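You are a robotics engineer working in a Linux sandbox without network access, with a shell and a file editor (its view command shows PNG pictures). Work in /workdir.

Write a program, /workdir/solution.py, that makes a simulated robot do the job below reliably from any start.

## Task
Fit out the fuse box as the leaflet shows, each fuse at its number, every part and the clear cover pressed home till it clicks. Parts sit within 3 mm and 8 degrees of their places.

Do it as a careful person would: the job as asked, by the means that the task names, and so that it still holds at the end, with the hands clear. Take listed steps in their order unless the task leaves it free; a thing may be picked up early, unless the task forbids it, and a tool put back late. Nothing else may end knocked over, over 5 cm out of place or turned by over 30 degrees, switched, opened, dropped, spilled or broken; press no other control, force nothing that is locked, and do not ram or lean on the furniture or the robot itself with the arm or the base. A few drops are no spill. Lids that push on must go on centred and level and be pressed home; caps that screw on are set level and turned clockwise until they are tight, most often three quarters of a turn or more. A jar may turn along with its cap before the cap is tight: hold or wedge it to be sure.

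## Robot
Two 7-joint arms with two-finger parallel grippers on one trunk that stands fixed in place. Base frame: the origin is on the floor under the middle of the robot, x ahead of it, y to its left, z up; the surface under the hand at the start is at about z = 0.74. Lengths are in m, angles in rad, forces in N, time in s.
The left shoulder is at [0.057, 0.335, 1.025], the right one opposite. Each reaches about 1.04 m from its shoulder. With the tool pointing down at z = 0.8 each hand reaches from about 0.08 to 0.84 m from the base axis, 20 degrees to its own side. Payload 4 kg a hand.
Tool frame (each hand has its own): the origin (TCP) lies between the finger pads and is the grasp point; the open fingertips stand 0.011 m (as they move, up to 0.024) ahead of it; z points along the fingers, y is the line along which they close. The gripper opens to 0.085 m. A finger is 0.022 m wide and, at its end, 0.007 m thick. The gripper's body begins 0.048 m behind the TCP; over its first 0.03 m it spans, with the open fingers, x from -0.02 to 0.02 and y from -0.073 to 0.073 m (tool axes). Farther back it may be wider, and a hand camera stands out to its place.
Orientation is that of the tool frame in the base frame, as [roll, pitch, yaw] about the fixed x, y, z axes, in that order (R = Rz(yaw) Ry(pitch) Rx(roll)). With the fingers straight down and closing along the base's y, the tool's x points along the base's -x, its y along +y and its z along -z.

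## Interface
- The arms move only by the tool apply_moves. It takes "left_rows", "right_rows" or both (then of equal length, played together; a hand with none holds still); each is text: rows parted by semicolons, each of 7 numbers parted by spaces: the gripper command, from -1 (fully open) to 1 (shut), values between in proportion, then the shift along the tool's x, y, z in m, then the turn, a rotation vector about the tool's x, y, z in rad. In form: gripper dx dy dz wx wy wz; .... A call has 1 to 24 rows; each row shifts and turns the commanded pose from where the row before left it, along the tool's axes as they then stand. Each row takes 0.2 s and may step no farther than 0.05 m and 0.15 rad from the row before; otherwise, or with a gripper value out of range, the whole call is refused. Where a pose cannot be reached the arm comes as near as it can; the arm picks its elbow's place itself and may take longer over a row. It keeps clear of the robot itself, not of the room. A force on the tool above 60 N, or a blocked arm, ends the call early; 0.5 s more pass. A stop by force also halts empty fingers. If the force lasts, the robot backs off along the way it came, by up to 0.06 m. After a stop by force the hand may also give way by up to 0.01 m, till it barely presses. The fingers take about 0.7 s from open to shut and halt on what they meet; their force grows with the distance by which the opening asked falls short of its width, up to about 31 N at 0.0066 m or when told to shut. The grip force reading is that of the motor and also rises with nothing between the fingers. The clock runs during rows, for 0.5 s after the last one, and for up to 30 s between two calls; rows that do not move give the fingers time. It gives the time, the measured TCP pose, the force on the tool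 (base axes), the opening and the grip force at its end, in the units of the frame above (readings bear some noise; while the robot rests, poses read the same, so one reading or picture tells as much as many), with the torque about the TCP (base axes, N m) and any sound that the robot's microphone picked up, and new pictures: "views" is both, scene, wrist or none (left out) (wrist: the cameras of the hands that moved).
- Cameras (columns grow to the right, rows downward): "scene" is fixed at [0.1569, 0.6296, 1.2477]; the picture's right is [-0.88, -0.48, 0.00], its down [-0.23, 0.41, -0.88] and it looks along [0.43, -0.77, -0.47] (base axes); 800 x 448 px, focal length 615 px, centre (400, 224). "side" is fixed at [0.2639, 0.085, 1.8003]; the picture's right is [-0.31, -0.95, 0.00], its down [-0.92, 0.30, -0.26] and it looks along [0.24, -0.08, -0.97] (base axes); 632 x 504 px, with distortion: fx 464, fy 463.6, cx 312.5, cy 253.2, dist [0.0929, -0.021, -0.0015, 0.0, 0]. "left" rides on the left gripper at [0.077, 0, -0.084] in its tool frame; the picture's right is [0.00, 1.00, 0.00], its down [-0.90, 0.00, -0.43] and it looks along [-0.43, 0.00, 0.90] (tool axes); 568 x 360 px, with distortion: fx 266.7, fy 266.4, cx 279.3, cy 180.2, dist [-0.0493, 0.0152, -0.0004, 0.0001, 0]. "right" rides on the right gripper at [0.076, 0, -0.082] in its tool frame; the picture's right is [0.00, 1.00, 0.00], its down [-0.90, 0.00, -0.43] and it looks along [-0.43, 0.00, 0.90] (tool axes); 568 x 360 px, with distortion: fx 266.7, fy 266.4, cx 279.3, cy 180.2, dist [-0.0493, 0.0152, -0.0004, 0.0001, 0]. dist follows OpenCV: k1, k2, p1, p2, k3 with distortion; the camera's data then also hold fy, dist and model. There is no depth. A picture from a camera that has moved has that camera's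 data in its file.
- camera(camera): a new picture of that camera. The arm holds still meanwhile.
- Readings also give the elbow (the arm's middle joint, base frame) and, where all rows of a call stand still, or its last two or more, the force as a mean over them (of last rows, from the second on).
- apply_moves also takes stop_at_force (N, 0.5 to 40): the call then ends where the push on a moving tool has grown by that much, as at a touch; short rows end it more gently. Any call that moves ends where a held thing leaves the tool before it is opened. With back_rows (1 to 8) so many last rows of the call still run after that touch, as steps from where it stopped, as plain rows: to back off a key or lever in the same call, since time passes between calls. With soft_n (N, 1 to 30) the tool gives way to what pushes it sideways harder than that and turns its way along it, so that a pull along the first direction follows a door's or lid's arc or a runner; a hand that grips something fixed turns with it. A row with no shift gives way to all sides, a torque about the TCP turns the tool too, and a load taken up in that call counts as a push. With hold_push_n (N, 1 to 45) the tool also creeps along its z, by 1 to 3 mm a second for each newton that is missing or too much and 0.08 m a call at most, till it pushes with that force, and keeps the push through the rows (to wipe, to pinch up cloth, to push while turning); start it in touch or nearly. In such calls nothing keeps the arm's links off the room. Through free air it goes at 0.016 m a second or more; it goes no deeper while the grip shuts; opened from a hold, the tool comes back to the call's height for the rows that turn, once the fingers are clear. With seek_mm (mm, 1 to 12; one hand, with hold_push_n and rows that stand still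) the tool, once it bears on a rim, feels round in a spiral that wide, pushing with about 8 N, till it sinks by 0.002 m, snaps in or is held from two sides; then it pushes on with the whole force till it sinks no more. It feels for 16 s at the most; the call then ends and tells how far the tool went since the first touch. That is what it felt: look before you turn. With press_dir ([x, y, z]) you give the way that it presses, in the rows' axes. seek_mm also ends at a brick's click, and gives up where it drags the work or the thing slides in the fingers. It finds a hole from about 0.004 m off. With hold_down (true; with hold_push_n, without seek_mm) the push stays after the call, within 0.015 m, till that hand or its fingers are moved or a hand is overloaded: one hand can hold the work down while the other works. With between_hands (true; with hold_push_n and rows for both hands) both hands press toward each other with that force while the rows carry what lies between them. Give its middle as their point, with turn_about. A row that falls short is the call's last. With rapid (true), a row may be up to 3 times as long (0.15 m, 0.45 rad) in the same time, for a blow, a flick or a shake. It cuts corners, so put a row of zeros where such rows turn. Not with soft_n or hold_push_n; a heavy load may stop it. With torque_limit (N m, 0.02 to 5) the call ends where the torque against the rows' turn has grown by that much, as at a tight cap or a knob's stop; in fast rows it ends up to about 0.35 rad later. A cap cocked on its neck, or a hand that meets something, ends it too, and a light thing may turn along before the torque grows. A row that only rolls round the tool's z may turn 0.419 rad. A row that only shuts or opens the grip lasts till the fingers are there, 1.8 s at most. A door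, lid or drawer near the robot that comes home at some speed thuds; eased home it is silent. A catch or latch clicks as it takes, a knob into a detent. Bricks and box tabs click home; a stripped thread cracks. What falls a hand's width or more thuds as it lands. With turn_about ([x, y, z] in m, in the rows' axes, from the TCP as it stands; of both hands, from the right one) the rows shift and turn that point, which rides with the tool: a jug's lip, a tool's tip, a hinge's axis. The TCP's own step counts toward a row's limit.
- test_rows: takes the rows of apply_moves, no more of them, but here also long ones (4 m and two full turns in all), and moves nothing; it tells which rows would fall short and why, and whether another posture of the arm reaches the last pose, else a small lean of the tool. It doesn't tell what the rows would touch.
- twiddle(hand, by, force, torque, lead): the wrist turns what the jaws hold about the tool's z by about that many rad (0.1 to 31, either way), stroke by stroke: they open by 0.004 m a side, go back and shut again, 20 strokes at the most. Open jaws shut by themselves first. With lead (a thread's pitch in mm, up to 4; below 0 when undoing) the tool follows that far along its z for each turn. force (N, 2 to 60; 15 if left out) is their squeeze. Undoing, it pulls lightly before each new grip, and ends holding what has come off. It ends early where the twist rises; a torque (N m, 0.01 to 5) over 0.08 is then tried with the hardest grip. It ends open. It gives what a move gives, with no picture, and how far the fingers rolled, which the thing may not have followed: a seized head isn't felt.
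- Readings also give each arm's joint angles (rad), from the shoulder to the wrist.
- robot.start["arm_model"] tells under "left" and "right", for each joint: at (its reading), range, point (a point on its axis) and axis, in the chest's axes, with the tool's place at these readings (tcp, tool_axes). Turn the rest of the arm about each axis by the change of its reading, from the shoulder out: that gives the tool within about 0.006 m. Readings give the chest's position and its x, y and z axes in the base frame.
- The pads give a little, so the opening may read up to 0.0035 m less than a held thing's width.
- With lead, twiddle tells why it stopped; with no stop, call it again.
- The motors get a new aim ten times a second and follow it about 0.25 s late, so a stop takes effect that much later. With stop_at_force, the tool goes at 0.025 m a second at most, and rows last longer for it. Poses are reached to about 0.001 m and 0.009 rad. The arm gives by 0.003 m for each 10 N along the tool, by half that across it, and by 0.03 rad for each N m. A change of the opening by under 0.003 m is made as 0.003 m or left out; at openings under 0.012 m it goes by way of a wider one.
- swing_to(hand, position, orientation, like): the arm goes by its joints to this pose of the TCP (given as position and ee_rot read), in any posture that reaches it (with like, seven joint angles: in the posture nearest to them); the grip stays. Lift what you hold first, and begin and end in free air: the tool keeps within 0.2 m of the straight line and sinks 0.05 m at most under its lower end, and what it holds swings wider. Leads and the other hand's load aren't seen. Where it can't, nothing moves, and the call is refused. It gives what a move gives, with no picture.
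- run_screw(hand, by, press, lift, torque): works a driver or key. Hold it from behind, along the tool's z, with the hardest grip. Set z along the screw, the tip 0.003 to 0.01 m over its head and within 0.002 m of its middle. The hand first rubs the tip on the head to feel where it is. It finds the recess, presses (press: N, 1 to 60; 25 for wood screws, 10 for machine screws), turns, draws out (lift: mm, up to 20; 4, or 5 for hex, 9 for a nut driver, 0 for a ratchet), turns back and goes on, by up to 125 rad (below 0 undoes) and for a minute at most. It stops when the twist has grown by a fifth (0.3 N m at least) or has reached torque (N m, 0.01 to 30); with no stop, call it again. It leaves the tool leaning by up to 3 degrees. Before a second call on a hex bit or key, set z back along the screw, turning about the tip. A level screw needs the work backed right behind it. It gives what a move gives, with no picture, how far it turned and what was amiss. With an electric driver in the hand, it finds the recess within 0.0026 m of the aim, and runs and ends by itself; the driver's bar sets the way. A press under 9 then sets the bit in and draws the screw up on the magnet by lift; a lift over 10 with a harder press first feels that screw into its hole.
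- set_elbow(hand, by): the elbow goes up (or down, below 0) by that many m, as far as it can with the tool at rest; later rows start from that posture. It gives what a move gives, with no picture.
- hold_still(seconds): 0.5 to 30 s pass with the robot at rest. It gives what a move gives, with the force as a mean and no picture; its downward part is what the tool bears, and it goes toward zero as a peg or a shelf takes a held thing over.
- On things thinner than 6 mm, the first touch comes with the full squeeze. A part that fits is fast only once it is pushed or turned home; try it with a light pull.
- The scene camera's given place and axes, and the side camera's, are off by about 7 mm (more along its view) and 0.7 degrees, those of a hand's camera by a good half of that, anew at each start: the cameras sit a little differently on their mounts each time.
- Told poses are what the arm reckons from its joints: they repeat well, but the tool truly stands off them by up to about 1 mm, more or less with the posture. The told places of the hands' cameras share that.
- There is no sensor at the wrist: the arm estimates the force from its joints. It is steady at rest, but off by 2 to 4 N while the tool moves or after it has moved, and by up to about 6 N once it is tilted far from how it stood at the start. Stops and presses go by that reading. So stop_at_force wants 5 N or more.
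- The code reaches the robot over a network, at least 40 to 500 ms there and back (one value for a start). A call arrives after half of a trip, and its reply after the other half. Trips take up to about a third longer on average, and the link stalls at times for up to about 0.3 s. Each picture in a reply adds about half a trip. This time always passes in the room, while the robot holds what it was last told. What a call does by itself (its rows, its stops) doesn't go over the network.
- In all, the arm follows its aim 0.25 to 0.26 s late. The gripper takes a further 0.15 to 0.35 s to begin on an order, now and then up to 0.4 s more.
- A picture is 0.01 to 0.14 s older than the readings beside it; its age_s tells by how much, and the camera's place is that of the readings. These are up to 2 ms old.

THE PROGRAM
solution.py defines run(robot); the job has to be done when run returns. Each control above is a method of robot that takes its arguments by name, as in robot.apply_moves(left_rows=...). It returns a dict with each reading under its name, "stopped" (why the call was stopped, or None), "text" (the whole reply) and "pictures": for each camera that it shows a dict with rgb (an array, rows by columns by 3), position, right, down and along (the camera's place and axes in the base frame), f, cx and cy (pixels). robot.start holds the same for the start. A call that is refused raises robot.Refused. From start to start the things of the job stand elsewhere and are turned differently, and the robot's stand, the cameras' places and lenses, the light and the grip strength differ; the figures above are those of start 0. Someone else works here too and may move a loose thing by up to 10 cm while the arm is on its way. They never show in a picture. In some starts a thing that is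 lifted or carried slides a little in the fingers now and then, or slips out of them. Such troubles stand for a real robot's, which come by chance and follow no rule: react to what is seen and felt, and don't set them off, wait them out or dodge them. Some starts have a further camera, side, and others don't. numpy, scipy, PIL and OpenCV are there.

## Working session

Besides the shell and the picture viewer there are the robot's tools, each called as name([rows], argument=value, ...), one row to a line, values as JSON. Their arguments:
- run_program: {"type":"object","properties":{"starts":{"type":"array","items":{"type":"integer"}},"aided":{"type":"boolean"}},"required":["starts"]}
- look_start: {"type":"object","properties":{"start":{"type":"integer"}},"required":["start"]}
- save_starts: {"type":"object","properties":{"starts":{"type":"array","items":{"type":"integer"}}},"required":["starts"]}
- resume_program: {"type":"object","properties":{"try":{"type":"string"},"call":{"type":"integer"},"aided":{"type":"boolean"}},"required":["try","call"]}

Start 0 reads:
clock: 0.0
left_position: [0.4111, 0.2055, 1.0807]
left_ee_rot: [3.14, 0.002, 3.14]
left_wrist_force: [0.0, 0.0, 0.0]
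left_torque: [0.0, 0.0, 0.0]
left_gripper_width: 0.0851
left_finger_force: 0.0
left_joint angles: [-0.524, 0.328, -1.171, 1.562, 0.307, 1.452, 2.477]
left_elbow: [0.1679, 0.4029, 1.4249]
right_position: [0.4997, -0.2138, 1.0584]
right_ee_rot: [3.141, 0.0, 3.141]
right_wrist_force: [0.0, 0.0, 0.0]
right_torque: [0.0, 0.0, 0.0]
right_gripper_width: 0.0851
right_finger_force: 0.0
right_joint angles: [-0.318, 0.51, -0.962, 1.363, 0.414, 1.478, 2.522]
right_elbow: [0.2479, -0.3999, 1.3952]
chest position: [-0.0, 0.0001, 1.0247]
chest axes: [[1.0, -0.0002, 0.0], [0.0002, 1.0, 0.0], [0.0, 0.0, 1.0]]
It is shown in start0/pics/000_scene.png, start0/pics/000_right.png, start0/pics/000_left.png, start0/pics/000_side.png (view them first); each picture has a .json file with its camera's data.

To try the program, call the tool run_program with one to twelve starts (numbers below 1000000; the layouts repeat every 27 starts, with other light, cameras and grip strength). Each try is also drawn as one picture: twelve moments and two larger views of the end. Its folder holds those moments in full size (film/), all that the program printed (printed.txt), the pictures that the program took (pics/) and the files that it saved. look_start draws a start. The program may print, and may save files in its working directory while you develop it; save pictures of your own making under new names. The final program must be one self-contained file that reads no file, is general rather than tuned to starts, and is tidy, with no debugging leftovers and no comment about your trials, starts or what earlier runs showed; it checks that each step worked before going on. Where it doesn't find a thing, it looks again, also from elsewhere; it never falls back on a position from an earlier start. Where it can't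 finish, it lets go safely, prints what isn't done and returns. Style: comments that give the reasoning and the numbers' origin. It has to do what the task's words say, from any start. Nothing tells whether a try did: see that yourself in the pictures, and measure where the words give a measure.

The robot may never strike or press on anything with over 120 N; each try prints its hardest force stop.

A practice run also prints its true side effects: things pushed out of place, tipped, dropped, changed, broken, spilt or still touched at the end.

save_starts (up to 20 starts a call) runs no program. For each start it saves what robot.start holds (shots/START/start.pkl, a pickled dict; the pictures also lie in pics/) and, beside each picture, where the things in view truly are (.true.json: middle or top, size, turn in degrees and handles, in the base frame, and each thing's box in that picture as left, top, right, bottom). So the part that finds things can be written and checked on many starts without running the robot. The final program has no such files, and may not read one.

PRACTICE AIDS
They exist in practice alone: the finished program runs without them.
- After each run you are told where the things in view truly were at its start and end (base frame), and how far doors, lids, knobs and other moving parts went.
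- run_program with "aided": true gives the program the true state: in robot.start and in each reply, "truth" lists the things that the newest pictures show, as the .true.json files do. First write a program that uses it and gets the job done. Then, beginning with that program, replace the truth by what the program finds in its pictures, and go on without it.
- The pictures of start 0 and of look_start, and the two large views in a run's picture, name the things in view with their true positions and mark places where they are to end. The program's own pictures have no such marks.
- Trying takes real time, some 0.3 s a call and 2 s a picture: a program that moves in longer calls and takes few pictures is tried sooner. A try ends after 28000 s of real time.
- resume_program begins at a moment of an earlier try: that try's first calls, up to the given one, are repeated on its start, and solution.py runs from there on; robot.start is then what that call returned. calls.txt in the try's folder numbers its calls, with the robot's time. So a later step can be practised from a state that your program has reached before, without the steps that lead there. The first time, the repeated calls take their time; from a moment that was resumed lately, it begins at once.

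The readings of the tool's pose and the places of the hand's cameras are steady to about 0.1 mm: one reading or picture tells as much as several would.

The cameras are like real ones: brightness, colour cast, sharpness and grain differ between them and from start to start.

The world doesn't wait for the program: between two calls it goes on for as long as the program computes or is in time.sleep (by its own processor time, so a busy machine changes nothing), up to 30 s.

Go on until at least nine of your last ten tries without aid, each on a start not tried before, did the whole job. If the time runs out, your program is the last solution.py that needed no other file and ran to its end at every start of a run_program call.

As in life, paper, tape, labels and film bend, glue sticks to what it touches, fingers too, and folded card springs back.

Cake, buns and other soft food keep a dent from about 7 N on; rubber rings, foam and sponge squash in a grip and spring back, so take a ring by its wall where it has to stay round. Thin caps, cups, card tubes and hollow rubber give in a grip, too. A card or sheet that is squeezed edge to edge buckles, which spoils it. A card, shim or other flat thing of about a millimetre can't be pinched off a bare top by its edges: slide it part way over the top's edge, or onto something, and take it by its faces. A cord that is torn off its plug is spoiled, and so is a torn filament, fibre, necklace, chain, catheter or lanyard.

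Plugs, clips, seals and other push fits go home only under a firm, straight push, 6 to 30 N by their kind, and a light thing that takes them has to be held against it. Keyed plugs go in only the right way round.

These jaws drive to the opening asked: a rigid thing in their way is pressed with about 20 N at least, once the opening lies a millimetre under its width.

```bash
cd /workdir; ls -laR . | head -50; cat start0/pics/*.json; nproc; free -g; python3 -c "import cv2, scipy, numpy; print(cv2.__version__, scipy.__version__, numpy.__version__)"; pip list 2>/dev/null
```

```text
.:
total 16
drwxr-xr-x  4 agent agent 4096 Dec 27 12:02 .
drwxr-xr-x 22 root  root  4096 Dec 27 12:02 ..
drwxr-xr-x  2 agent agent 4096 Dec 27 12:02 pics
drwxr-xr-x  3 agent agent 4096 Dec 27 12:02 start0

./pics:
total 8
drwxr-xr-x 2 agent agent 4096 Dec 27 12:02 .
drwxr-xr-x 4 agent agent 4096 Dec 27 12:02 ..

./start0:
total 12
drwxr-xr-x 3 agent agent 4096 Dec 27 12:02 .
drwxr-xr-x 4 agent agent 4096 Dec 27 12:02 ..
drwxr-xr-x 2 agent agent 4096 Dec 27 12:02 pics

./start0/pics:
total 1476
drwxr-xr-x 2 agent agent   4096 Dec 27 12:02 .
drwxr-xr-x 3 agent agent   4096 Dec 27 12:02 ..
-rw-r--r-- 1 agent agent    268 Jan  1  1970 000_left.json
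-rw-r--r-- 1 agent agent 260240 Jan  1  1970 000_left.png
-rw-r--r-- 1 agent agent    277 Jan  1  1970 000_right.json
-rw-r--r-- 1 agent agent 266778 Jan  1  1970 000_right.png
-rw-r--r-- 1 agent agent    199 Jan  1  1970 000_scene.json
-rw-r--r-- 1 agent agent 444988 Jan  1  1970 000_scene.png
-rw-r--r-- 1 agent agent    273 Jan  1  1970 000_side.json
-rw-r--r-- 1 agent agent 505383 Jan  1  1970 000_side.png
{"position": [0.3342, 0.2056, 1.1658], "right": [0.0002, 1.0, 0.0001], "down": [0.9019, -0.0003, 0.432], "along": [0.432, 0.0, -0.9019], "f": 266.7, "cx": 279.3, "cy": 180.2, "fy": 266.4, "dist": [-0.0493, 0.0152, -0.0004, 0.0001, 0], "model": "radial", "age_s": 0.02}{"position": [0.4242, -0.2135, 1.1398], "right": [-0.0005, 1.0, -0.0006], "down": [0.9028, 0.0008, 0.4302], "along": [0.4302, -0.0004, -0.9028], "f": 266.7, "cx": 279.3, "cy": 180.2, "fy": 266.4, "dist": [-0.0493, 0.0152, -0.0004, 0.0001, 0], "model": "radial", "age_s": 0.042}{"position": [0.1569, 0.6296, 1.2477], "right": [-0.8753, -0.4837, 0.0], "down": [-0.2254, 0.4079, -0.8847], "along": [0.4279, -0.7744, -0.4661], "f": 615.4, "cx": 400.0, "cy": 224.0, "age_s": 0.043}{"position": [0.2639, 0.085, 1.8003], "right": [-0.3055, -0.9522, 0.0], "down": [-0.9204, 0.2953, -0.2561], "along": [0.2438, -0.0782, -0.9667], "f": 464.0, "cx": 312.5, "cy": 253.2, "fy": 463.6, "dist": [0.0929, -0.021, -0.0015, 0.0, 0], "model": "radial", "age_s": 0.065}2
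               total        used        free      shared  buff/cache   available
Mem:               3           0           3           0           0           3
Swap:              0           0           0
4.12.0 1.16.1 2.3.5
```

View /workdir/start0/pics/000_scene.png

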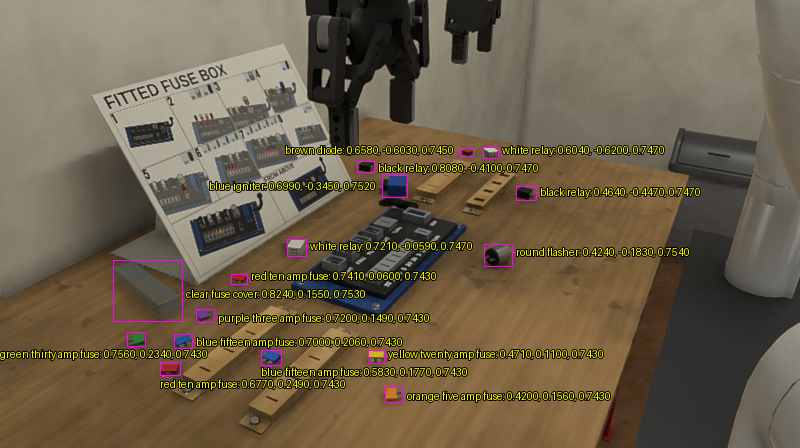

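View /workdir/start0/pics/000_right.png

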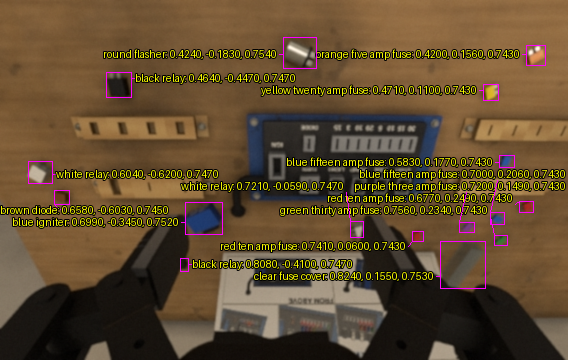

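View /workdir/start0/pics/000_left.png

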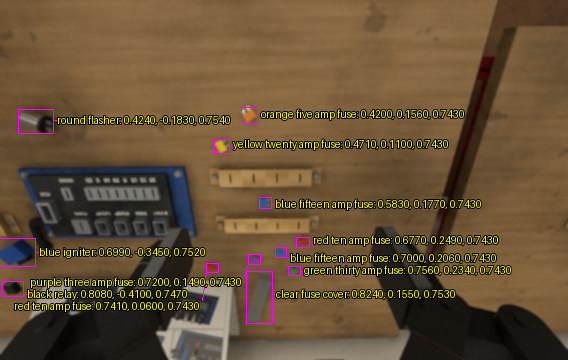

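View /workdir/start0/pics/000_side.png

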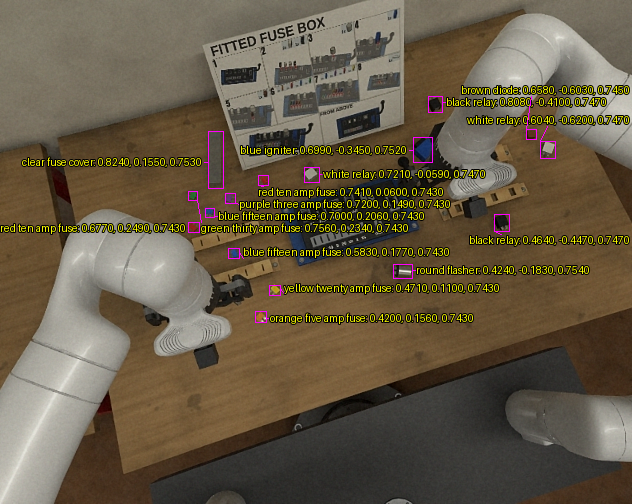

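save_starts(starts=[0,1,2,3,4,5,6,7,8,9,10,11,12,13,14,15,16,17,18,19])

```text
shots/0: start.pkl, pics/000_scene.true.json, pics/000_right.true.json, pics/000_left.true.json, pics/000_side.true.json
shots/1: start.pkl, pics/000_scene.true.json, pics/000_right.true.json, pics/000_left.true.json, pics/000_side.true.json
shots/2: start.pkl, pics/000_scene.true.json, pics/000_right.true.json, pics/000_left.true.json, pics/000_side.true.json
shots/3: start.pkl, pics/000_scene.true.json, pics/000_right.true.json, pics/000_left.true.json, pics/000_side.true.json
shots/4: start.pkl, pics/000_scene.true.json, pics/000_right.true.json, pics/000_left.true.json, pics/000_side.true.json
shots/5: start.pkl, pics/000_scene.true.json, pics/000_right.true.json, pics/000_left.true.json, pics/000_side.true.json
shots/6: start.pkl, pics/000_scene.true.json, pics/000_right.true.json, pics/000_left.true.json, pics/000_side.true.json
shots/7: start.pkl, pics/000_scene.true.json, pics/000_right.true.json, pics/000_left.true.json, pics/000_side.true.json
shots/8: start.pkl, pics/000_scene.true.json, pics/000_right.true.json, pics/000_left.true.json, pics/000_side.true.json
shots/9: start.pkl, pics/000_scene.true.json, pics/000_right.true.json, pics/000_left.true.json, pics/000_side.true.json
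shots/10: start.pkl, pics/000_scene.true.json, pics/000_right.true.json, pics/000_left.true.json, pics/000_side.true.json
shots/11: start.pkl, pics/000_scene.true.json, pics/000_right.true.json, pics/000_left.true.json, pics/000_side.true.json
shots/12: start.pkl, pics/000_scene.true.json, pics/000_right.true.json, pics/000_left.true.json, pics/000_side.true.json
shots/13: start.pkl, pics/000_scene.true.json, pics/000_right.true.json, pics/000_left.true.json, pics/000_side.true.json
shots/14: start.pkl, pics/000_scene.true.json, pics/000_right.true.json, pics/000_left.true.json, pics/000_side.true.json
shots/15: start.pkl, pics/000_scene.true.json, pics/000_right.true.json, pics/000_left.true.json, pics/000_side.true.json
shots/16: start.pkl, pics/000_scene.true.json, pics/000_right.true.json, pics/000_left.true.json, pics/000_side.true.json
shots/17: start.pkl, pics/000_scene.true.json, pics/000_right.true.json, pics/000_left.true.json, pics/000_side.true.json
shots/18: start.pkl, pics/000_scene.true.json, pics/000_right.true.json, pics/000_left.true.json, pics/000_side.true.json
shots/19: start.pkl, pics/000_scene.true.json, pics/000_right.true.json, pics/000_left.true.json, pics/000_side.true.json
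```

```bash
cd /workdir; ls -R shots/0; cat shots/0/pics/000_side.true.json; echo; python3 -c "
import pickle
d=pickle.load(open('shots/0/start.pkl','rb'))
for k,v in d.items():
    if k=='pictures':
        for c,p in v.items(): print(c,{a:(b if a!='rgb' else b.shape) for a,b in p.items()})
    else: print(k,':',v)
"
```

```text
shots/0:
pics
start.pkl

shots/0/pics:
000_left.json
000_left.png
000_left.true.json
000_right.json
000_right.png
000_right.true.json
000_scene.json
000_scene.png
000_scene.true.json
000_side.json
000_side.png
000_side.true.json
{"time_s": 0.0, "things": [{"name": "green thirty amp fuse", "centre": [0.756, 0.234, 0.743], "size": [0.006, 0.02, 0.02], "yaw": 56.0, "tilt": 88, "foot_top_z": [0.74, 0.746], "box": [188, 191, 197, 200]}, {"name": "blue fifteen amp fuse", "centre": [0.583, 0.177, 0.743], "size": [0.006, 0.02, 0.02], "yaw": 93.0, "tilt": 88, "foot_top_z": [0.74, 0.746], "box": [228, 248, 239, 258]}, {"name": "red ten amp fuse", "centre": [0.741, 0.06, 0.743], "size": [0.006, 0.02, 0.02], "yaw": 106.0, "tilt": 88, "foot_top_z": [0.74, 0.746], "box": [258, 175, 268, 185]}, {"name": "orange five amp fuse", "centre": [0.42, 0.156, 0.743], "size": [0.006, 0.02, 0.02], "yaw": -147.0, "tilt": 88, "foot_top_z": [0.74, 0.746], "box": [255, 311, 266, 322]}, {"name": "yellow twenty amp fuse", "centre": [0.471, 0.11, 0.743], "size": [0.006, 0.02, 0.02], "yaw": 118.0, "tilt": 88, "foot_top_z": [0.74, 0.746], "box": [269, 285, 280, 295]}, {"name": "red ten amp fuse", "centre": [0.677, 0.249, 0.743], "size": [0.006, 0.02, 0.02], "yaw": -59.0, "tilt": 88, "foot_top_z": [0.74, 0.746], "box": [188, 222, 199, 232]}, {"name": "purple three amp fuse", "centre": [0.72, 0.149, 0.743], "size": [0.006, 0.02, 0.02], "yaw": -118.0, "tilt": 88, "foot_top_z": [0.74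, 0.746], "box": [225, 193, 235, 203]}, {"name": "blue fifteen amp fuse", "centre": [0.7, 0.206, 0.743], "size": [0.006, 0.02, 0.02], "yaw": 154.0, "tilt": 88, "foot_top_z": [0.74, 0.746], "box": [205, 208, 214, 217]}, {"name": "black relay", "centre": [0.464, -0.447, 0.747], "size": [0.015, 0.023, 0.033], "yaw": 179.0, "tilt": 90, "foot_top_z": [0.74, 0.755], "box": [494, 214, 509, 231]}, {"name": "white relay", "centre": [0.721, -0.059, 0.747], "size": [0.015, 0.023, 0.033], "yaw": -70.0, "tilt": 90, "foot_top_z": [0.74, 0.755], "box": [304, 167, 319, 182]}, {"name": "white relay", "centre": [0.604, -0.62, 0.747], "size": [0.015, 0.023, 0.033], "yaw": 140.0, "tilt": 90, "foot_top_z": [0.74, 0.755], "box": [540, 141, 555, 158]}, {"name": "black relay", "centre": [0.808, -0.41, 0.747], "size": [0.015, 0.023, 0.033], "yaw": 4.0, "tilt": 90, "foot_top_z": [0.74, 0.755], "box": [428, 96, 442, 112]}, {"name": "round flasher", "centre": [0.424, -0.183, 0.754], "size": [0.029, 0.029, 0.042], "yaw": -113.0, "tilt": 91, "foot_top_z": [0.739, 0.769], "box": [393, 264, 412, 278]}, {"name": "brown diode", "centre": [0.658, -0.603, 0.745], "size": [0.011, 0.018, 0.024], "yaw": -16.0, "tilt": 90, "foot_top_z": [0.74, 0.751], "box": [526, 129, 536, 139]}, {"name": "blue igniter", "centre": [0.699, -0.345, 0.752], "size": [0.024, 0.054, 0.047], "yaw": 26.0, "tilt": 90, "foot_top_z": [0.74, 0.764], "box": [413, 137, 432, 162]}, {"name": "clear fuse cover", "centre": [0.824, 0.155, 0.753], "size": [0.135, 0.031, 0.027], "yaw": 166.0, "tilt": 0, "foot_top_z": [0.74, 0.767], "box": [208, 131, 223, 188]}]}
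stopped : None
text : clock: 0.0
left_position: [0.4111, 0.2055, 1.0807]
left_ee_rot: [3.14, 0.002, 3.14]
left_wrist_force: [0.0, 0.0, 0.0]
left_torque: [0.0, 0.0, 0.0]
left_gripper_width: 0.0851
left_finger_force: 0.0
left_joint angles: [-0.524, 0.328, -1.171, 1.562, 0.307, 1.452, 2.477]
left_elbow: [0.1679, 0.4029, 1.4249]
right_position: [0.4997, -0.2138, 1.0584]
right_ee_rot: [3.141, 0.0, 3.141]
right_wrist_force: [0.0, 0.0, 0.0]
right_torque: [0.0, 0.0, 0.0]
right_gripper_width: 0.0851
right_finger_force: 0.0
right_joint angles: [-0.318, 0.51, -0.962, 1.363, 0.414, 1.478, 2.522]
right_elbow: [0.2479, -0.3999, 1.3952]
chest position: [-0.0, 0.0001, 1.0247]
chest axes: [[1.0, -0.0002, 0.0], [0.0002, 1.0, 0.0], [0.0, 0.0, 1.0]]
clock : 0.0
left_position : [0.4111, 0.2055, 1.0807]
left_ee_rot : [3.14, 0.002, 3.14]
left_wrist_force : [0.0, 0.0, 0.0]
left_torque : [0.0, 0.0, 0.0]
left_gripper_width : 0.0851
left_finger_force : 0.0
left_joint angles : [-0.524, 0.328, -1.171, 1.562, 0.307, 1.452, 2.477]
left_elbow : [0.1679, 0.4029, 1.4249]
right_position : [0.4997, -0.2138, 1.0584]
right_ee_rot : [3.141, 0.0, 3.141]
right_wrist_force : [0.0, 0.0, 0.0]
right_torque : [0.0, 0.0, 0.0]
right_gripper_width : 0.0851
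right_finger_force : 0.0
right_joint angles : [-0.318, 0.51, -0.962, 1.363, 0.414, 1.478, 2.522]
right_elbow : [0.2479, -0.3999, 1.3952]
chest position : [-0.0, 0.0001, 1.0247]
chest axes : [[1.0, -0.0002, 0.0], [0.0002, 1.0, 0.0], [0.0, 0.0, 1.0]]
scene {'position': array([0.1569, 0.6296, 1.2477]), 'right': array([-0.8753, -0.4837,  0.    ]), 'down': array([-0.2254,  0.4079, -0.8847]), 'along': array([ 0.4279, -0.7744, -0.4661]), 'f': 615.4, 'cx': 400.0, 'cy': 224.0, 'age_s': 0.043, 'rgb': (448, 800, 3)}
right {'position': array([ 0.4242, -0.2135,  1.1398]), 'right': array([-5.e-04,  1.e+00, -6.e-04]), 'down': array([9.028e-01, 8.000e-04, 4.302e-01]), 'along': array([ 4.302e-01, -4.000e-04, -9.028e-01]), 'f': 266.7, 'cx': 279.3, 'cy': 180.2, 'fy': 266.4, 'dist': array([-0.0493,  0.0152, -0.0004,  0.0001,  0.    ]), 'model': 'radial', 'age_s': 0.042, 'rgb': (360, 568, 3)}
left {'position': array([0.3342, 0.2056, 1.1658]), 'right': array([2.e-04, 1.e+00, 1.e-04]), 'down': array([ 9.019e-01, -3.000e-04,  4.320e-01]), 'along': array([ 0.432 ,  0.    , -0.9019]), 'f': 266.7, 'cx': 279.3, 'cy': 180.2, 'fy': 266.4, 'dist': array([-0.0493,  0.0152, -0.0004,  0.0001,  0.    ]), 'model': 'radial', 'age_s': 0.02, 'rgb': (360, 568, 3)}
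side {'position': array([0.2639, 0.085 , 1.8003]), 'right': array([-0.3055, -0.9522,  0.    ]), 'down': array([-0.9204,  0.2953, -0.2561]), 'along': array([ 0.2438, -0.0782, -0.9667]), 'f': 464.0, 'cx': 312.5, 'cy': 253.2, 'fy': 463.6, 'dist': array([ 0.0929, -0.021 , -0.0015,  0.    ,  0.    ]), 'model': 'radial', 'age_s': 0.065, 'rgb': (504, 632, 3)}
arm_model : {'left': {'at': [-0.52377, 0.32882, -1.17199, 1.56137, 0.30665, 1.45246, 2.47749], 'range': [[-3.05433, 3.05433], [-2.19911, 2.19911], [-3.05433, 3.05433], [0.03491, 2.53073], [-3.05433, 3.05433], [-2.04204, 2.04204], [-3.05433, 3.05433]], 'point': [[0.06, 0.33, -0.1284], [0.0573, 0.3347, 0.0], [0.113, 0.3742, 0.1991], [0.1682, 0.4032, 0.4001], [0.3276, 0.2706, 0.3777], [0.4103, 0.2056, 0.3654], [0.4106, 0.2056, 0.1979]], 'axis': [[0.0, 0.0, -1.0], [-0.5001, 0.866, 0.0], [0.2797, 0.1615, 0.9464], [0.561, 0.7725, -0.2976], [0.7817, -0.6127, -0.1166], [0.6171, 0.7869, 0.0023], [0.0026, 0.0009, -1.0]], 'slides': [False, False, False, False, False, False, False], 'tcp': [0.411, 0.2057, 0.0559], 'tool_axes': [[-1.0, 0.0008, -0.0026], [0.0008, 1.0, 0.0009], [0.0026, 0.0009, -1.0]]}, 'right': {'at': [-0.31748, 0.50946, -0.9608, 1.36223, 0.41364, 1.47777, 2.5227], 'range': [[-3.05433, 3.05433], [-2.19911, 2.19911], [-3.05433, 3.05433], [0.03491, 2.53073], [-3.05433, 3.05433], [-2.04204, 2.04204], [-3.05433, 3.05433]], 'point': [[0.06, -0.33, -0.1284], [0.0583, -0.3351, 0.0], [0.1538, -0.3732, 0.1837], [0.2481, -0.4003, 0.3699], [0.414, -0.2751, 0.3531], [0.4998, -0.2138, 0.3433], [0.4998, -0.2136, 0.1759]], 'axis': [[0.0, 0.0, 1.0], [0.3122, 0.95, 0.0], [-0.4633, 0.1523, -0.873], [-0.5009, 0.7676, 0.3998], [-0.8111, -0.5775, 0.0926], [-0.58, 0.8146, -0.0004], [-0.0005, 0.0001, 1.0]], 'slides': [False, False, False, False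, False, False, False], 'tcp': [0.4998, -0.2137, 0.0338], 'tool_axes': [[-1.0, 0.0002, -0.0005], [0.0002, 1.0, -0.0001], [0.0005, -0.0001, -1.0]]}}
```

save_starts(starts=[20,21,22,23,24,25,26,27,28,29,30,31,32,33,34,35,36,37,38,39])

```text
shots/20: start.pkl, pics/000_scene.true.json, pics/000_right.true.json, pics/000_left.true.json, pics/000_side.true.json
shots/21: start.pkl, pics/000_scene.true.json, pics/000_right.true.json, pics/000_left.true.json, pics/000_side.true.json
shots/22: start.pkl, pics/000_scene.true.json, pics/000_right.true.json, pics/000_left.true.json, pics/000_side.true.json
shots/23: start.pkl, pics/000_scene.true.json, pics/000_right.true.json, pics/000_left.true.json, pics/000_side.true.json
shots/24: start.pkl, pics/000_scene.true.json, pics/000_right.true.json, pics/000_left.true.json, pics/000_side.true.json
shots/25: start.pkl, pics/000_scene.true.json, pics/000_right.true.json, pics/000_left.true.json, pics/000_side.true.json
shots/26: start.pkl, pics/000_scene.true.json, pics/000_right.true.json, pics/000_left.true.json, pics/000_side.true.json
shots/27: start.pkl, pics/000_scene.true.json, pics/000_right.true.json, pics/000_left.true.json, pics/000_side.true.json
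shots/28: start.pkl, pics/000_scene.true.json, pics/000_right.true.json, pics/000_left.true.json, pics/000_side.true.json
shots/29: start.pkl, pics/000_scene.true.json, pics/000_right.true.json, pics/000_left.true.json, pics/000_side.true.json
shots/30: start.pkl, pics/000_scene.true.json, pics/000_right.true.json, pics/000_left.true.json, pics/000_side.true.json
shots/31: start.pkl, pics/000_scene.true.json, pics/000_right.true.json, pics/000_left.true.json, pics/000_side.true.json
shots/32: start.pkl, pics/000_scene.true.json, pics/000_right.true.json, pics/000_left.true.json, pics/000_side.true.json
shots/33: start.pkl, pics/000_scene.true.json, pics/000_right.true.json, pics/000_left.true.json, pics/000_side.true.json
shots/34: start.pkl, pics/000_scene.true.json, pics/000_right.true.json, pics/000_left.true.json, pics/000_side.true.json
shots/35: start.pkl, pics/000_scene.true.json, pics/000_right.true.json, pics/000_left.true.json, pics/000_side.true.json
shots/36: start.pkl, pics/000_scene.true.json, pics/000_right.true.json, pics/000_left.true.json, pics/000_side.true.json
shots/37: start.pkl, pics/000_scene.true.json, pics/000_right.true.json, pics/000_left.true.json, pics/000_side.true.json
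shots/38: start.pkl, pics/000_scene.true.json, pics/000_right.true.json, pics/000_left.true.json, pics/000_side.true.json
shots/39: start.pkl, pics/000_scene.true.json, pics/000_right.true.json, pics/000_left.true.json, pics/000_side.true.json
```

```bash
cd /workdir; mkdir -p tmp; cat > tools.py <<'E'
import pickle, json, numpy as np, cv2
def load(s):
    return pickle.load(open(f'/workdir/shots/{s}/start.pkl','rb'))
def truth(s):
    import glob
    T={}
    for f in glob.glob(f'/workdir/shots/{s}/pics/*.true.json'):
        for t in json.load(open(f))['things']:
            T[(t['name'],tuple(t['centre']))]=t
    return list(T.values())
def save(name,rgb,scale=1):
    if scale!=1: rgb=cv2.resize(rgb,None,fx=scale,fy=scale,interpolation=cv2.INTER_CUBIC)
    cv2.imwrite(name,rgb[...,::-1])
E
python3 -c "
from tools import *
for s in range(40):
    d=load(s); T=truth(s)
    print(s,list(d['pictures']),d['left_position'],d['right_position'],len(T), d['pictures']['scene']['position'], d['pictures']['left']['rgb'].shape, d['pictures']['left']['f'])
    print('   ', sorted(t['name'].replace(' amp fuse','') for t in T))
d=load(0)
save('tmp/a.png',d['pictures']['scene']['rgb'][30:330,80:480],3.5)
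"
```

```text
0 ['scene', 'right', 'left', 'side'] [0.4111, 0.2055, 1.0807] [0.4997, -0.2138, 1.0584] 16 [0.1569 0.6296 1.2477] (360, 568, 3) 266.7
    ['black relay', 'black relay', 'blue fifteen', 'blue fifteen', 'blue igniter', 'brown diode', 'clear fuse cover', 'green thirty', 'orange five', 'purple three', 'red ten', 'red ten', 'round flasher', 'white relay', 'white relay', 'yellow twenty']
1 ['scene', 'right', 'left', 'side'] [0.4957, 0.2225, 0.9858] [0.4086, -0.2111, 1.0876] 16 [0.0316 0.3413 1.6184] (360, 568, 3) 266.7
    ['black relay', 'black relay', 'blue fifteen', 'blue fifteen', 'blue igniter', 'brown diode', 'clear fuse cover', 'green thirty', 'orange five', 'purple three', 'red ten', 'red ten', 'round flasher', 'white relay', 'white relay', 'yellow twenty']
2 ['scene', 'right', 'left', 'side'] [0.4616, 0.2868, 1.0172] [0.512, -0.182, 1.0127] 16 [0.3012 0.6987 1.5345] (360, 568, 3) 266.7
    ['black relay', 'black relay', 'blue fifteen', 'blue fifteen', 'blue igniter', 'brown diode', 'clear fuse cover', 'green thirty', 'orange five', 'purple three', 'red ten', 'red ten', 'round flasher', 'white relay', 'white relay', 'yellow twenty']
3 ['scene', 'right', 'left', 'side'] [0.4243, 0.1775, 1.0901] [0.4705, -0.2719, 1.0765] 16 [-0.077   0.2541  1.4989] (360, 568, 3) 266.7
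    ['black relay', 'black relay', 'blue fifteen', 'blue fifteen', 'blue igniter', 'brown diode', 'clear fuse cover', 'green thirty', 'orange five', 'purple three', 'red ten', 'red ten', 'round flasher', 'white relay', 'white relay', 'yellow twenty']
4 ['scene', 'right', 'left', 'side'] [0.5365, 0.3248, 0.9953] [0.4505, -0.089, 1.0868] 16 [ 0.2117 -0.7871  1.3699] (360, 568, 3) 266.7
    ['black relay', 'black relay', 'blue fifteen', 'blue fifteen', 'blue igniter', 'brown diode', 'clear fuse cover', 'green thirty', 'orange five', 'purple three', 'red ten', 'red ten', 'round flasher', 'white relay', 'white relay', 'yellow twenty']
5 ['scene', 'right', 'left', 'side'] [0.5541, 0.2942, 0.9847] [0.4464, -0.1104, 1.0651] 16 [0.8317 0.0917 1.837 ] (360, 568, 3) 266.7
    ['black relay', 'black relay', 'blue fifteen', 'blue fifteen', 'blue igniter', 'brown diode', 'clear fuse cover', 'green thirty', 'orange five', 'purple three', 'red ten', 'red ten', 'round flasher', 'white relay', 'white relay', 'yellow twenty']
6 ['scene', 'right', 'left', 'side'] [0.517, 0.1696, 1.0181] [0.5068, -0.1955, 1.0093] 16 [0.0369 0.7043 1.1529] (360, 568, 3) 266.7
    ['black relay', 'black relay', 'blue fifteen', 'blue fifteen', 'blue igniter', 'brown diode', 'clear fuse cover', 'green thirty', 'orange five', 'purple three', 'red ten', 'red ten', 'round flasher', 'white relay', 'white relay', 'yellow twenty']
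7 ['scene', 'right', 'left', 'side'] [0.4569, 0.2943, 1.0353] [0.449, -0.1, 1.0438] 16 [0.7816 0.5457 1.7168] (360, 568, 3) 266.7
    ['black relay', 'black relay', 'blue fifteen', 'blue fifteen', 'blue igniter', 'brown diode', 'clear fuse cover', 'green thirty', 'orange five', 'purple three', 'red ten', 'red ten', 'round flasher', 'white relay', 'white relay', 'yellow twenty']
8 ['scene', 'right', 'left', 'side'] [0.5025, 0.2077, 1.0363] [0.5097, -0.1879, 1.0483] 16 [-0.0583 -0.8419  1.3823] (360, 568, 3) 266.7
    ['black relay', 'black relay', 'blue fifteen', 'blue fifteen', 'blue igniter', 'brown diode', 'clear fuse cover', 'green thirty', 'orange five', 'purple three', 'red ten', 'red ten', 'round flasher', 'white relay', 'white relay', 'yellow twenty']
9 ['scene', 'right', 'left', 'side'] [0.5265, 0.3406, 1.011] [0.5162, -0.1697, 0.9933] 16 [-0.0322  0.7626  1.0731] (360, 568, 3) 266.7
    ['black relay', 'black relay', 'blue fifteen', 'blue fifteen', 'blue igniter', 'brown diode', 'clear fuse cover', 'green thirty', 'orange five', 'purple three', 'red ten', 'red ten', 'round flasher', 'white relay', 'white relay', 'yellow twenty']
10 ['scene', 'right', 'left', 'side'] [0.5126, 0.1824, 1.0291] [0.492, -0.2307, 1.0635] 16 [0.862  0.4652 1.5544] (360, 568, 3) 266.7
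    ['black relay', 'black relay', 'blue fifteen', 'blue fifteen', 'blue igniter', 'brown diode', 'clear fuse cover', 'green thirty', 'orange five', 'purple three', 'red ten', 'red ten', 'round flasher', 'white relay', 'white relay', 'yellow twenty']
11 ['scene', 'right', 'left', 'side'] [0.4612, 0.2869, 1.0499] [0.535, -0.0948, 0.9979] 16 [0.7775 0.629  1.5815] (360, 568, 3) 266.7
    ['black relay', 'black relay', 'blue fifteen', 'blue fifteen', 'blue igniter', 'brown diode', 'clear fuse cover', 'green thirty', 'orange five', 'purple three', 'red ten', 'red ten', 'round flasher', 'white relay', 'white relay', 'yellow twenty']
12 ['scene', 'right', 'left', 'side'] [0.4976, 0.2182, 1.0212] [0.4279, -0.1665, 1.0667] 16 [ 0.1924 -0.8508  1.4273] (360, 568, 3) 266.7
    ['black relay', 'black relay', 'blue fifteen', 'blue fifteen', 'blue igniter', 'brown diode', 'clear fuse cover', 'green thirty', 'orange five', 'purple three', 'red ten', 'red ten', 'round flasher', 'white relay', 'white relay', 'yellow twenty']
13 ['scene', 'right', 'left', 'side'] [0.4182, 0.3482, 1.0818] [0.4564, -0.0511, 1.0168] 16 [0.6291 0.5756 1.7214] (360, 568, 3) 266.7
    ['black relay', 'black relay', 'blue fifteen', 'blue fifteen', 'blue igniter', 'brown diode', 'clear fuse cover', 'green thirty', 'orange five', 'purple three', 'red ten', 'red ten', 'round flasher', 'white relay', 'white relay', 'yellow twenty']
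14 ['scene', 'right', 'left', 'side'] [0.4376, 0.3222, 1.0757] [0.5179, -0.163, 1.0252] 16 [0.0646 0.4402 1.5294] (360, 568, 3) 266.7
    ['black relay', 'black relay', 'blue fifteen', 'blue fifteen', 'blue igniter', 'brown diode', 'clear fuse cover', 'green thirty', 'orange five', 'purple three', 'red ten', 'red ten', 'round flasher', 'white relay', 'white relay', 'yellow twenty']
15 ['scene', 'right', 'left', 'side'] [0.523, 0.3463, 1.0194] [0.4485, -0.101, 1.0725] 16 [0.8169 0.6328 1.4678] (360, 568, 3) 266.7
    ['black relay', 'black relay', 'blue fifteen', 'blue fifteen', 'blue igniter', 'brown diode', 'clear fuse cover', 'green thirty', 'orange five', 'purple three', 'red ten', 'red ten', 'round flasher', 'white relay', 'white relay', 'yellow twenty']
16 ['scene', 'right', 'left', 'side'] [0.4785, 0.2579, 1.0249] [0.4213, -0.1847, 1.0897] 16 [ 0.1028 -0.897   1.4525] (360, 568, 3) 266.7
    ['black relay', 'black relay', 'blue fifteen', 'blue fifteen', 'blue igniter', 'brown diode', 'clear fuse cover', 'green thirty', 'orange five', 'purple three', 'red ten', 'red ten', 'round flasher', 'white relay', 'white relay', 'yellow twenty']
17 ['scene', 'right', 'left', 'side'] [0.4403, 0.1311, 1.0737] [0.4244, -0.1773, 1.0819] 16 [0.755  0.7538 1.401 ] (360, 568, 3) 266.7
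    ['black relay', 'black relay', 'blue fifteen', 'blue fifteen', 'blue igniter', 'brown diode', 'clear fuse cover', 'green thirty', 'orange five', 'purple three', 'red ten', 'red ten', 'round flasher', 'white relay', 'white relay', 'yellow twenty']
18 ['scene', 'right', 'left', 'side'] [0.4201, 0.187, 1.0779] [0.5242, -0.1428, 1.0239] 16 [ 0.1414 -0.8009  1.4673] (360, 568, 3) 266.7
    ['black relay', 'black relay', 'blue fifteen', 'blue fifteen', 'blue igniter', 'brown diode', 'clear fuse cover', 'green thirty', 'orange five', 'purple three', 'red ten', 'red ten', 'round flasher', 'white relay', 'white relay', 'yellow twenty']
19 ['scene', 'right', 'left', 'side'] [0.4701, 0.2733, 1.0237] [0.5297, -0.1226, 1.0055] 16 [0.3294 0.8235 1.2954] (360, 568, 3) 266.7
    ['black relay', 'black relay', 'blue fifteen', 'blue fifteen', 'blue igniter', 'brown diode', 'clear fuse cover', 'green thirty', 'orange five', 'purple three', 'red ten', 'red ten', 'round flasher', 'white relay', 'white relay', 'yellow twenty']
20 ['scene', 'right', 'left', 'side'] [0.4899, 0.2354, 1.016] [0.5245, -0.1411, 0.9892] 16 [0.7957 0.5454 1.6511] (360, 568, 3) 266.7
    ['black relay', 'black relay', 'blue fifteen', 'blue fifteen', 'blue igniter', 'brown diode', 'clear fuse cover', 'green thirty', 'orange five', 'purple three', 'red ten', 'red ten', 'round flasher', 'white relay', 'white relay', 'yellow twenty']
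21 ['scene', 'right', 'left', 'side'] [0.4834, 0.2478, 1.0334] [0.5302, -0.1171, 0.9908] 16 [0.8105 0.5306 1.5989] (360, 568, 3) 266.7
    ['black relay', 'black relay', 'blue fifteen', 'blue fifteen', 'blue igniter', 'brown diode', 'clear fuse cover', 'green thirty', 'orange five', 'purple three', 'red ten', 'red ten', 'round flasher', 'white relay', 'white relay', 'yellow twenty']
22 ['scene', 'right', 'left', 'side'] [0.4768, 0.2603, 1.0407] [0.5245, -0.24, 1.0079] 16 [0.611  0.6772 1.4711] (360, 568, 3) 266.7
    ['black relay', 'black relay', 'blue fifteen', 'blue fifteen', 'blue igniter', 'brown diode', 'clear fuse cover', 'green thirty', 'orange five', 'purple three', 'red ten', 'red ten', 'round flasher', 'white relay', 'white relay', 'yellow twenty']
23 ['scene', 'right', 'left', 'side'] [0.5199, 0.1598, 0.9946] [0.4361, -0.1433, 1.056] 16 [ 0.8093 -0.1423  1.8373] (360, 568, 3) 266.7
    ['black relay', 'black relay', 'blue fifteen', 'blue fifteen', 'blue igniter', 'brown diode', 'clear fuse cover', 'green thirty', 'orange five', 'purple three', 'red ten', 'red ten', 'round flasher', 'white relay', 'white relay', 'yellow twenty']
24 ['scene', 'right', 'left', 'side'] [0.5328, 0.3313, 0.9978] [0.4287, -0.1667, 1.0772] 16 [0.8389 0.6329 1.5587] (360, 568, 3) 266.7
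    ['black relay', 'black relay', 'blue fifteen', 'blue fifteen', 'blue igniter', 'brown diode', 'clear fuse cover', 'green thirty', 'orange five', 'purple three', 'red ten', 'red ten', 'round flasher', 'white relay', 'white relay', 'yellow twenty']
25 ['scene', 'right', 'left', 'side'] [0.4973, 0.219, 1.0031] [0.5223, -0.1487, 0.9952] 16 [0.702  0.6961 1.4718] (360, 568, 3) 266.7
    ['black relay', 'black relay', 'blue fifteen', 'blue fifteen', 'blue igniter', 'brown diode', 'clear fuse cover', 'green thirty', 'orange five', 'purple three', 'red ten', 'red ten', 'round flasher', 'white relay', 'white relay', 'yellow twenty']
26 ['scene', 'right', 'left', 'side'] [0.467, 0.4187, 1.0623] [0.3731, -0.0462, 1.0937] 16 [-0.0129  1.2049  1.2262] (360, 568, 3) 266.7
    ['black relay', 'black relay', 'blue fifteen', 'blue fifteen', 'blue igniter', 'brown diode', 'clear fuse cover', 'green thirty', 'orange five', 'purple three', 'red ten', 'red ten', 'round flasher', 'white relay', 'white relay', 'yellow twenty']
27 ['scene', 'right', 'left', 'side'] [0.4788, 0.258, 1.0602] [0.5244, -0.141, 0.9958] 16 [ 0.0153 -0.8429  1.3918] (360, 568, 3) 266.7
    ['black relay', 'black relay', 'blue fifteen', 'blue fifteen', 'blue igniter', 'brown diode', 'clear fuse cover', 'green thirty', 'orange five', 'purple three', 'red ten', 'red ten', 'round flasher', 'white relay', 'white relay', 'yellow twenty']
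28 ['scene', 'right', 'left', 'side'] [0.413, 0.2023, 1.0913] [0.518, -0.1641, 1.0133] 16 [0.3236 0.7791 1.2194] (360, 568, 3) 266.7
    ['black relay', 'black relay', 'blue fifteen', 'blue fifteen', 'blue igniter', 'brown diode', 'clear fuse cover', 'green thirty', 'orange five', 'purple three', 'red ten', 'red ten', 'round flasher', 'white relay', 'white relay', 'yellow twenty']
29 ['scene', 'right', 'left', 'side'] [0.4991, 0.2133, 1.043] [0.5032, -0.204, 1.0457] 16 [0.8567 0.6252 1.5256] (360, 568, 3) 266.7
    ['black relay', 'black relay', 'blue fifteen', 'blue fifteen', 'blue igniter', 'brown diode', 'clear fuse cover', 'green thirty', 'orange five', 'purple three', 'red ten', 'red ten', 'round flasher', 'white relay', 'white relay', 'yellow twenty']
30 ['scene', 'right', 'left', 'side'] [0.4392, 0.1352, 1.0587] [0.4231, -0.181, 1.0872] 16 [ 0.1447 -0.9191  1.5182] (360, 568, 3) 266.7
    ['black relay', 'black relay', 'blue fifteen', 'blue fifteen', 'blue igniter', 'brown diode', 'clear fuse cover', 'green thirty', 'orange five', 'purple three', 'red ten', 'red ten', 'round flasher', 'white relay', 'white relay', 'yellow twenty']
31 ['scene', 'right', 'left', 'side'] [0.4596, 0.2901, 1.0746] [0.4547, -0.0726, 1.0786] 16 [0.69   0.8703 1.7554] (360, 568, 3) 266.7
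    ['black relay', 'black relay', 'blue fifteen', 'blue fifteen', 'blue igniter', 'brown diode', 'clear fuse cover', 'green thirty', 'orange five', 'purple three', 'red ten', 'red ten', 'round flasher', 'white relay', 'white relay', 'yellow twenty']
32 ['scene', 'right', 'left', 'side'] [0.4448, 0.3135, 1.0545] [0.5346, -0.0967, 0.9983] 16 [ 0.0758 -0.697   1.3834] (360, 568, 3) 266.7
    ['black relay', 'black relay', 'blue fifteen', 'blue fifteen', 'blue igniter', 'brown diode', 'clear fuse cover', 'green thirty', 'orange five', 'purple three', 'red ten', 'red ten', 'round flasher', 'white relay', 'white relay', 'yellow twenty']
33 ['scene', 'right', 'left', 'side'] [0.5078, 0.1941, 0.9979] [0.5156, -0.1719, 1.0307] 16 [0.2657 0.7673 1.2404] (360, 568, 3) 266.7
    ['black relay', 'black relay', 'blue fifteen', 'blue fifteen', 'blue igniter', 'brown diode', 'clear fuse cover', 'green thirty', 'orange five', 'purple three', 'red ten', 'red ten', 'round flasher', 'white relay', 'white relay', 'yellow twenty']
34 ['scene', 'right', 'left', 'side'] [0.4898, 0.3912, 1.0573] [0.4476, -0.1067, 1.0606] 16 [ 0.2435 -0.1305  1.8967] (360, 568, 3) 266.7
    ['black relay', 'black relay', 'blue fifteen', 'blue fifteen', 'blue igniter', 'brown diode', 'clear fuse cover', 'green thirty', 'orange five', 'purple three', 'red ten', 'red ten', 'round flasher', 'white relay', 'white relay', 'yellow twenty']
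35 ['scene', 'right', 'left', 'side'] [0.5168, 0.1678, 1.0418] [0.4871, -0.2404, 1.0713] 16 [-0.0065 -0.8271  1.4537] (360, 568, 3) 266.7
    ['black relay', 'black relay', 'blue fifteen', 'blue fifteen', 'blue igniter', 'brown diode', 'clear fuse cover', 'green thirty', 'orange five', 'purple three', 'red ten', 'red ten', 'round flasher', 'white relay', 'white relay', 'yellow twenty']
36 ['scene', 'right', 'left', 'side'] [0.4475, 0.3079, 1.0751] [0.5294, -0.123, 1.0297] 16 [0.7768 0.6124 1.5665] (360, 568, 3) 266.7
    ['black relay', 'black relay', 'blue fifteen', 'blue fifteen', 'blue igniter', 'brown diode', 'clear fuse cover', 'green thirty', 'orange five', 'purple three', 'red ten', 'red ten', 'round flasher', 'white relay', 'white relay', 'yellow twenty']
37 ['scene', 'right', 'left', 'side'] [0.5269, 0.1328, 1.0021] [0.4649, -0.2811, 1.0785] 16 [ 0.1046 -0.8053  1.4454] (360, 568, 3) 266.7
    ['black relay', 'black relay', 'blue fifteen', 'blue fifteen', 'blue igniter', 'brown diode', 'clear fuse cover', 'green thirty', 'orange five', 'purple three', 'red ten', 'red ten', 'round flasher', 'white relay', 'white relay', 'yellow twenty']
38 ['scene', 'right', 'left', 'side'] [0.4605, 0.2879, 1.0931] [0.3753, -0.0213, 1.0801] 16 [0.1917 1.1844 1.3796] (360, 568, 3) 266.7
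    ['black relay', 'black relay', 'blue fifteen', 'blue fifteen', 'blue igniter', 'brown diode', 'clear fuse cover', 'green thirty', 'orange five', 'purple three', 'red ten', 'red ten', 'round flasher', 'white relay', 'white relay', 'yellow twenty']
39 ['scene', 'right', 'left', 'side'] [0.467, 0.2781, 1.0904] [0.497, -0.2195, 1.0435] 16 [0.8606 0.4542 1.67  ] (360, 568, 3) 266.7
    ['black relay', 'black relay', 'blue fifteen', 'blue fifteen', 'blue igniter', 'brown diode', 'clear fuse cover', 'green thirty', 'orange five', 'purple three', 'red ten', 'red ten', 'round flasher', 'white relay', 'white relay', 'yellow twenty']
```

View /workdir/tmp/a.png

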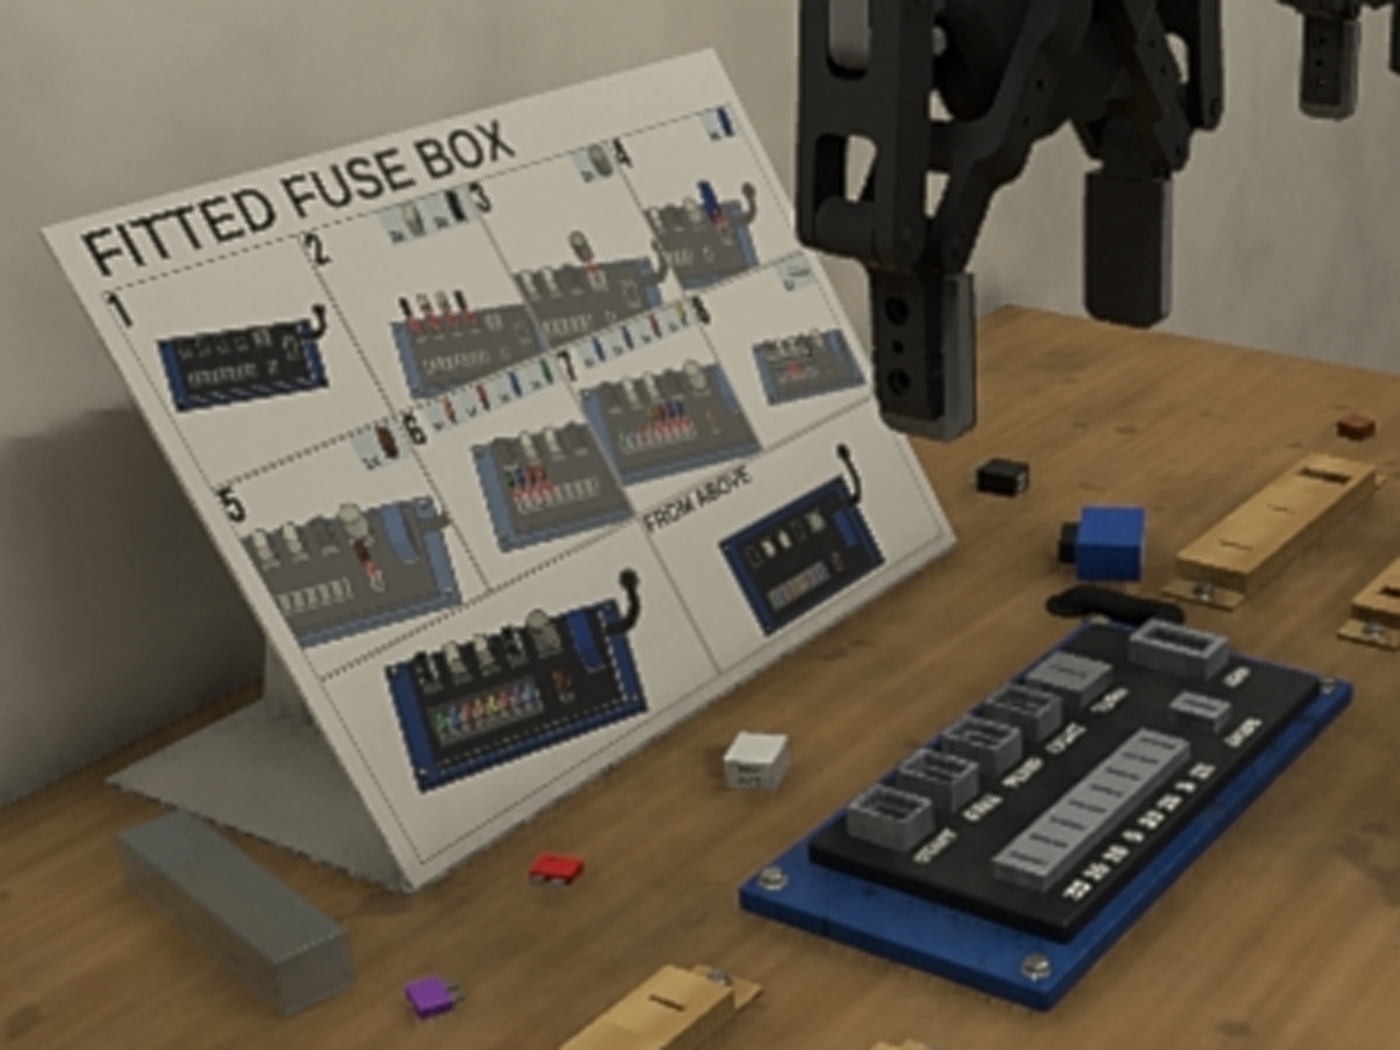

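```bash
cd /workdir; python3 -c "
from tools import *
for k in range(3):
    ims=[]
    for s in range(k*9,k*9+9):
        d=load(s); im=d['pictures']['side']['rgb'].copy(); im=cv2.resize(im,(632,504)); cv2.putText(im,str(s),(10,30),0,1,(255,255,0),2); ims.append(im)
    save(f'tmp/side{k}.png',np.vstack([np.hstack(ims[i*3:i*3+3]) for i in range(3)]))
"
```

```text
(no output)
```

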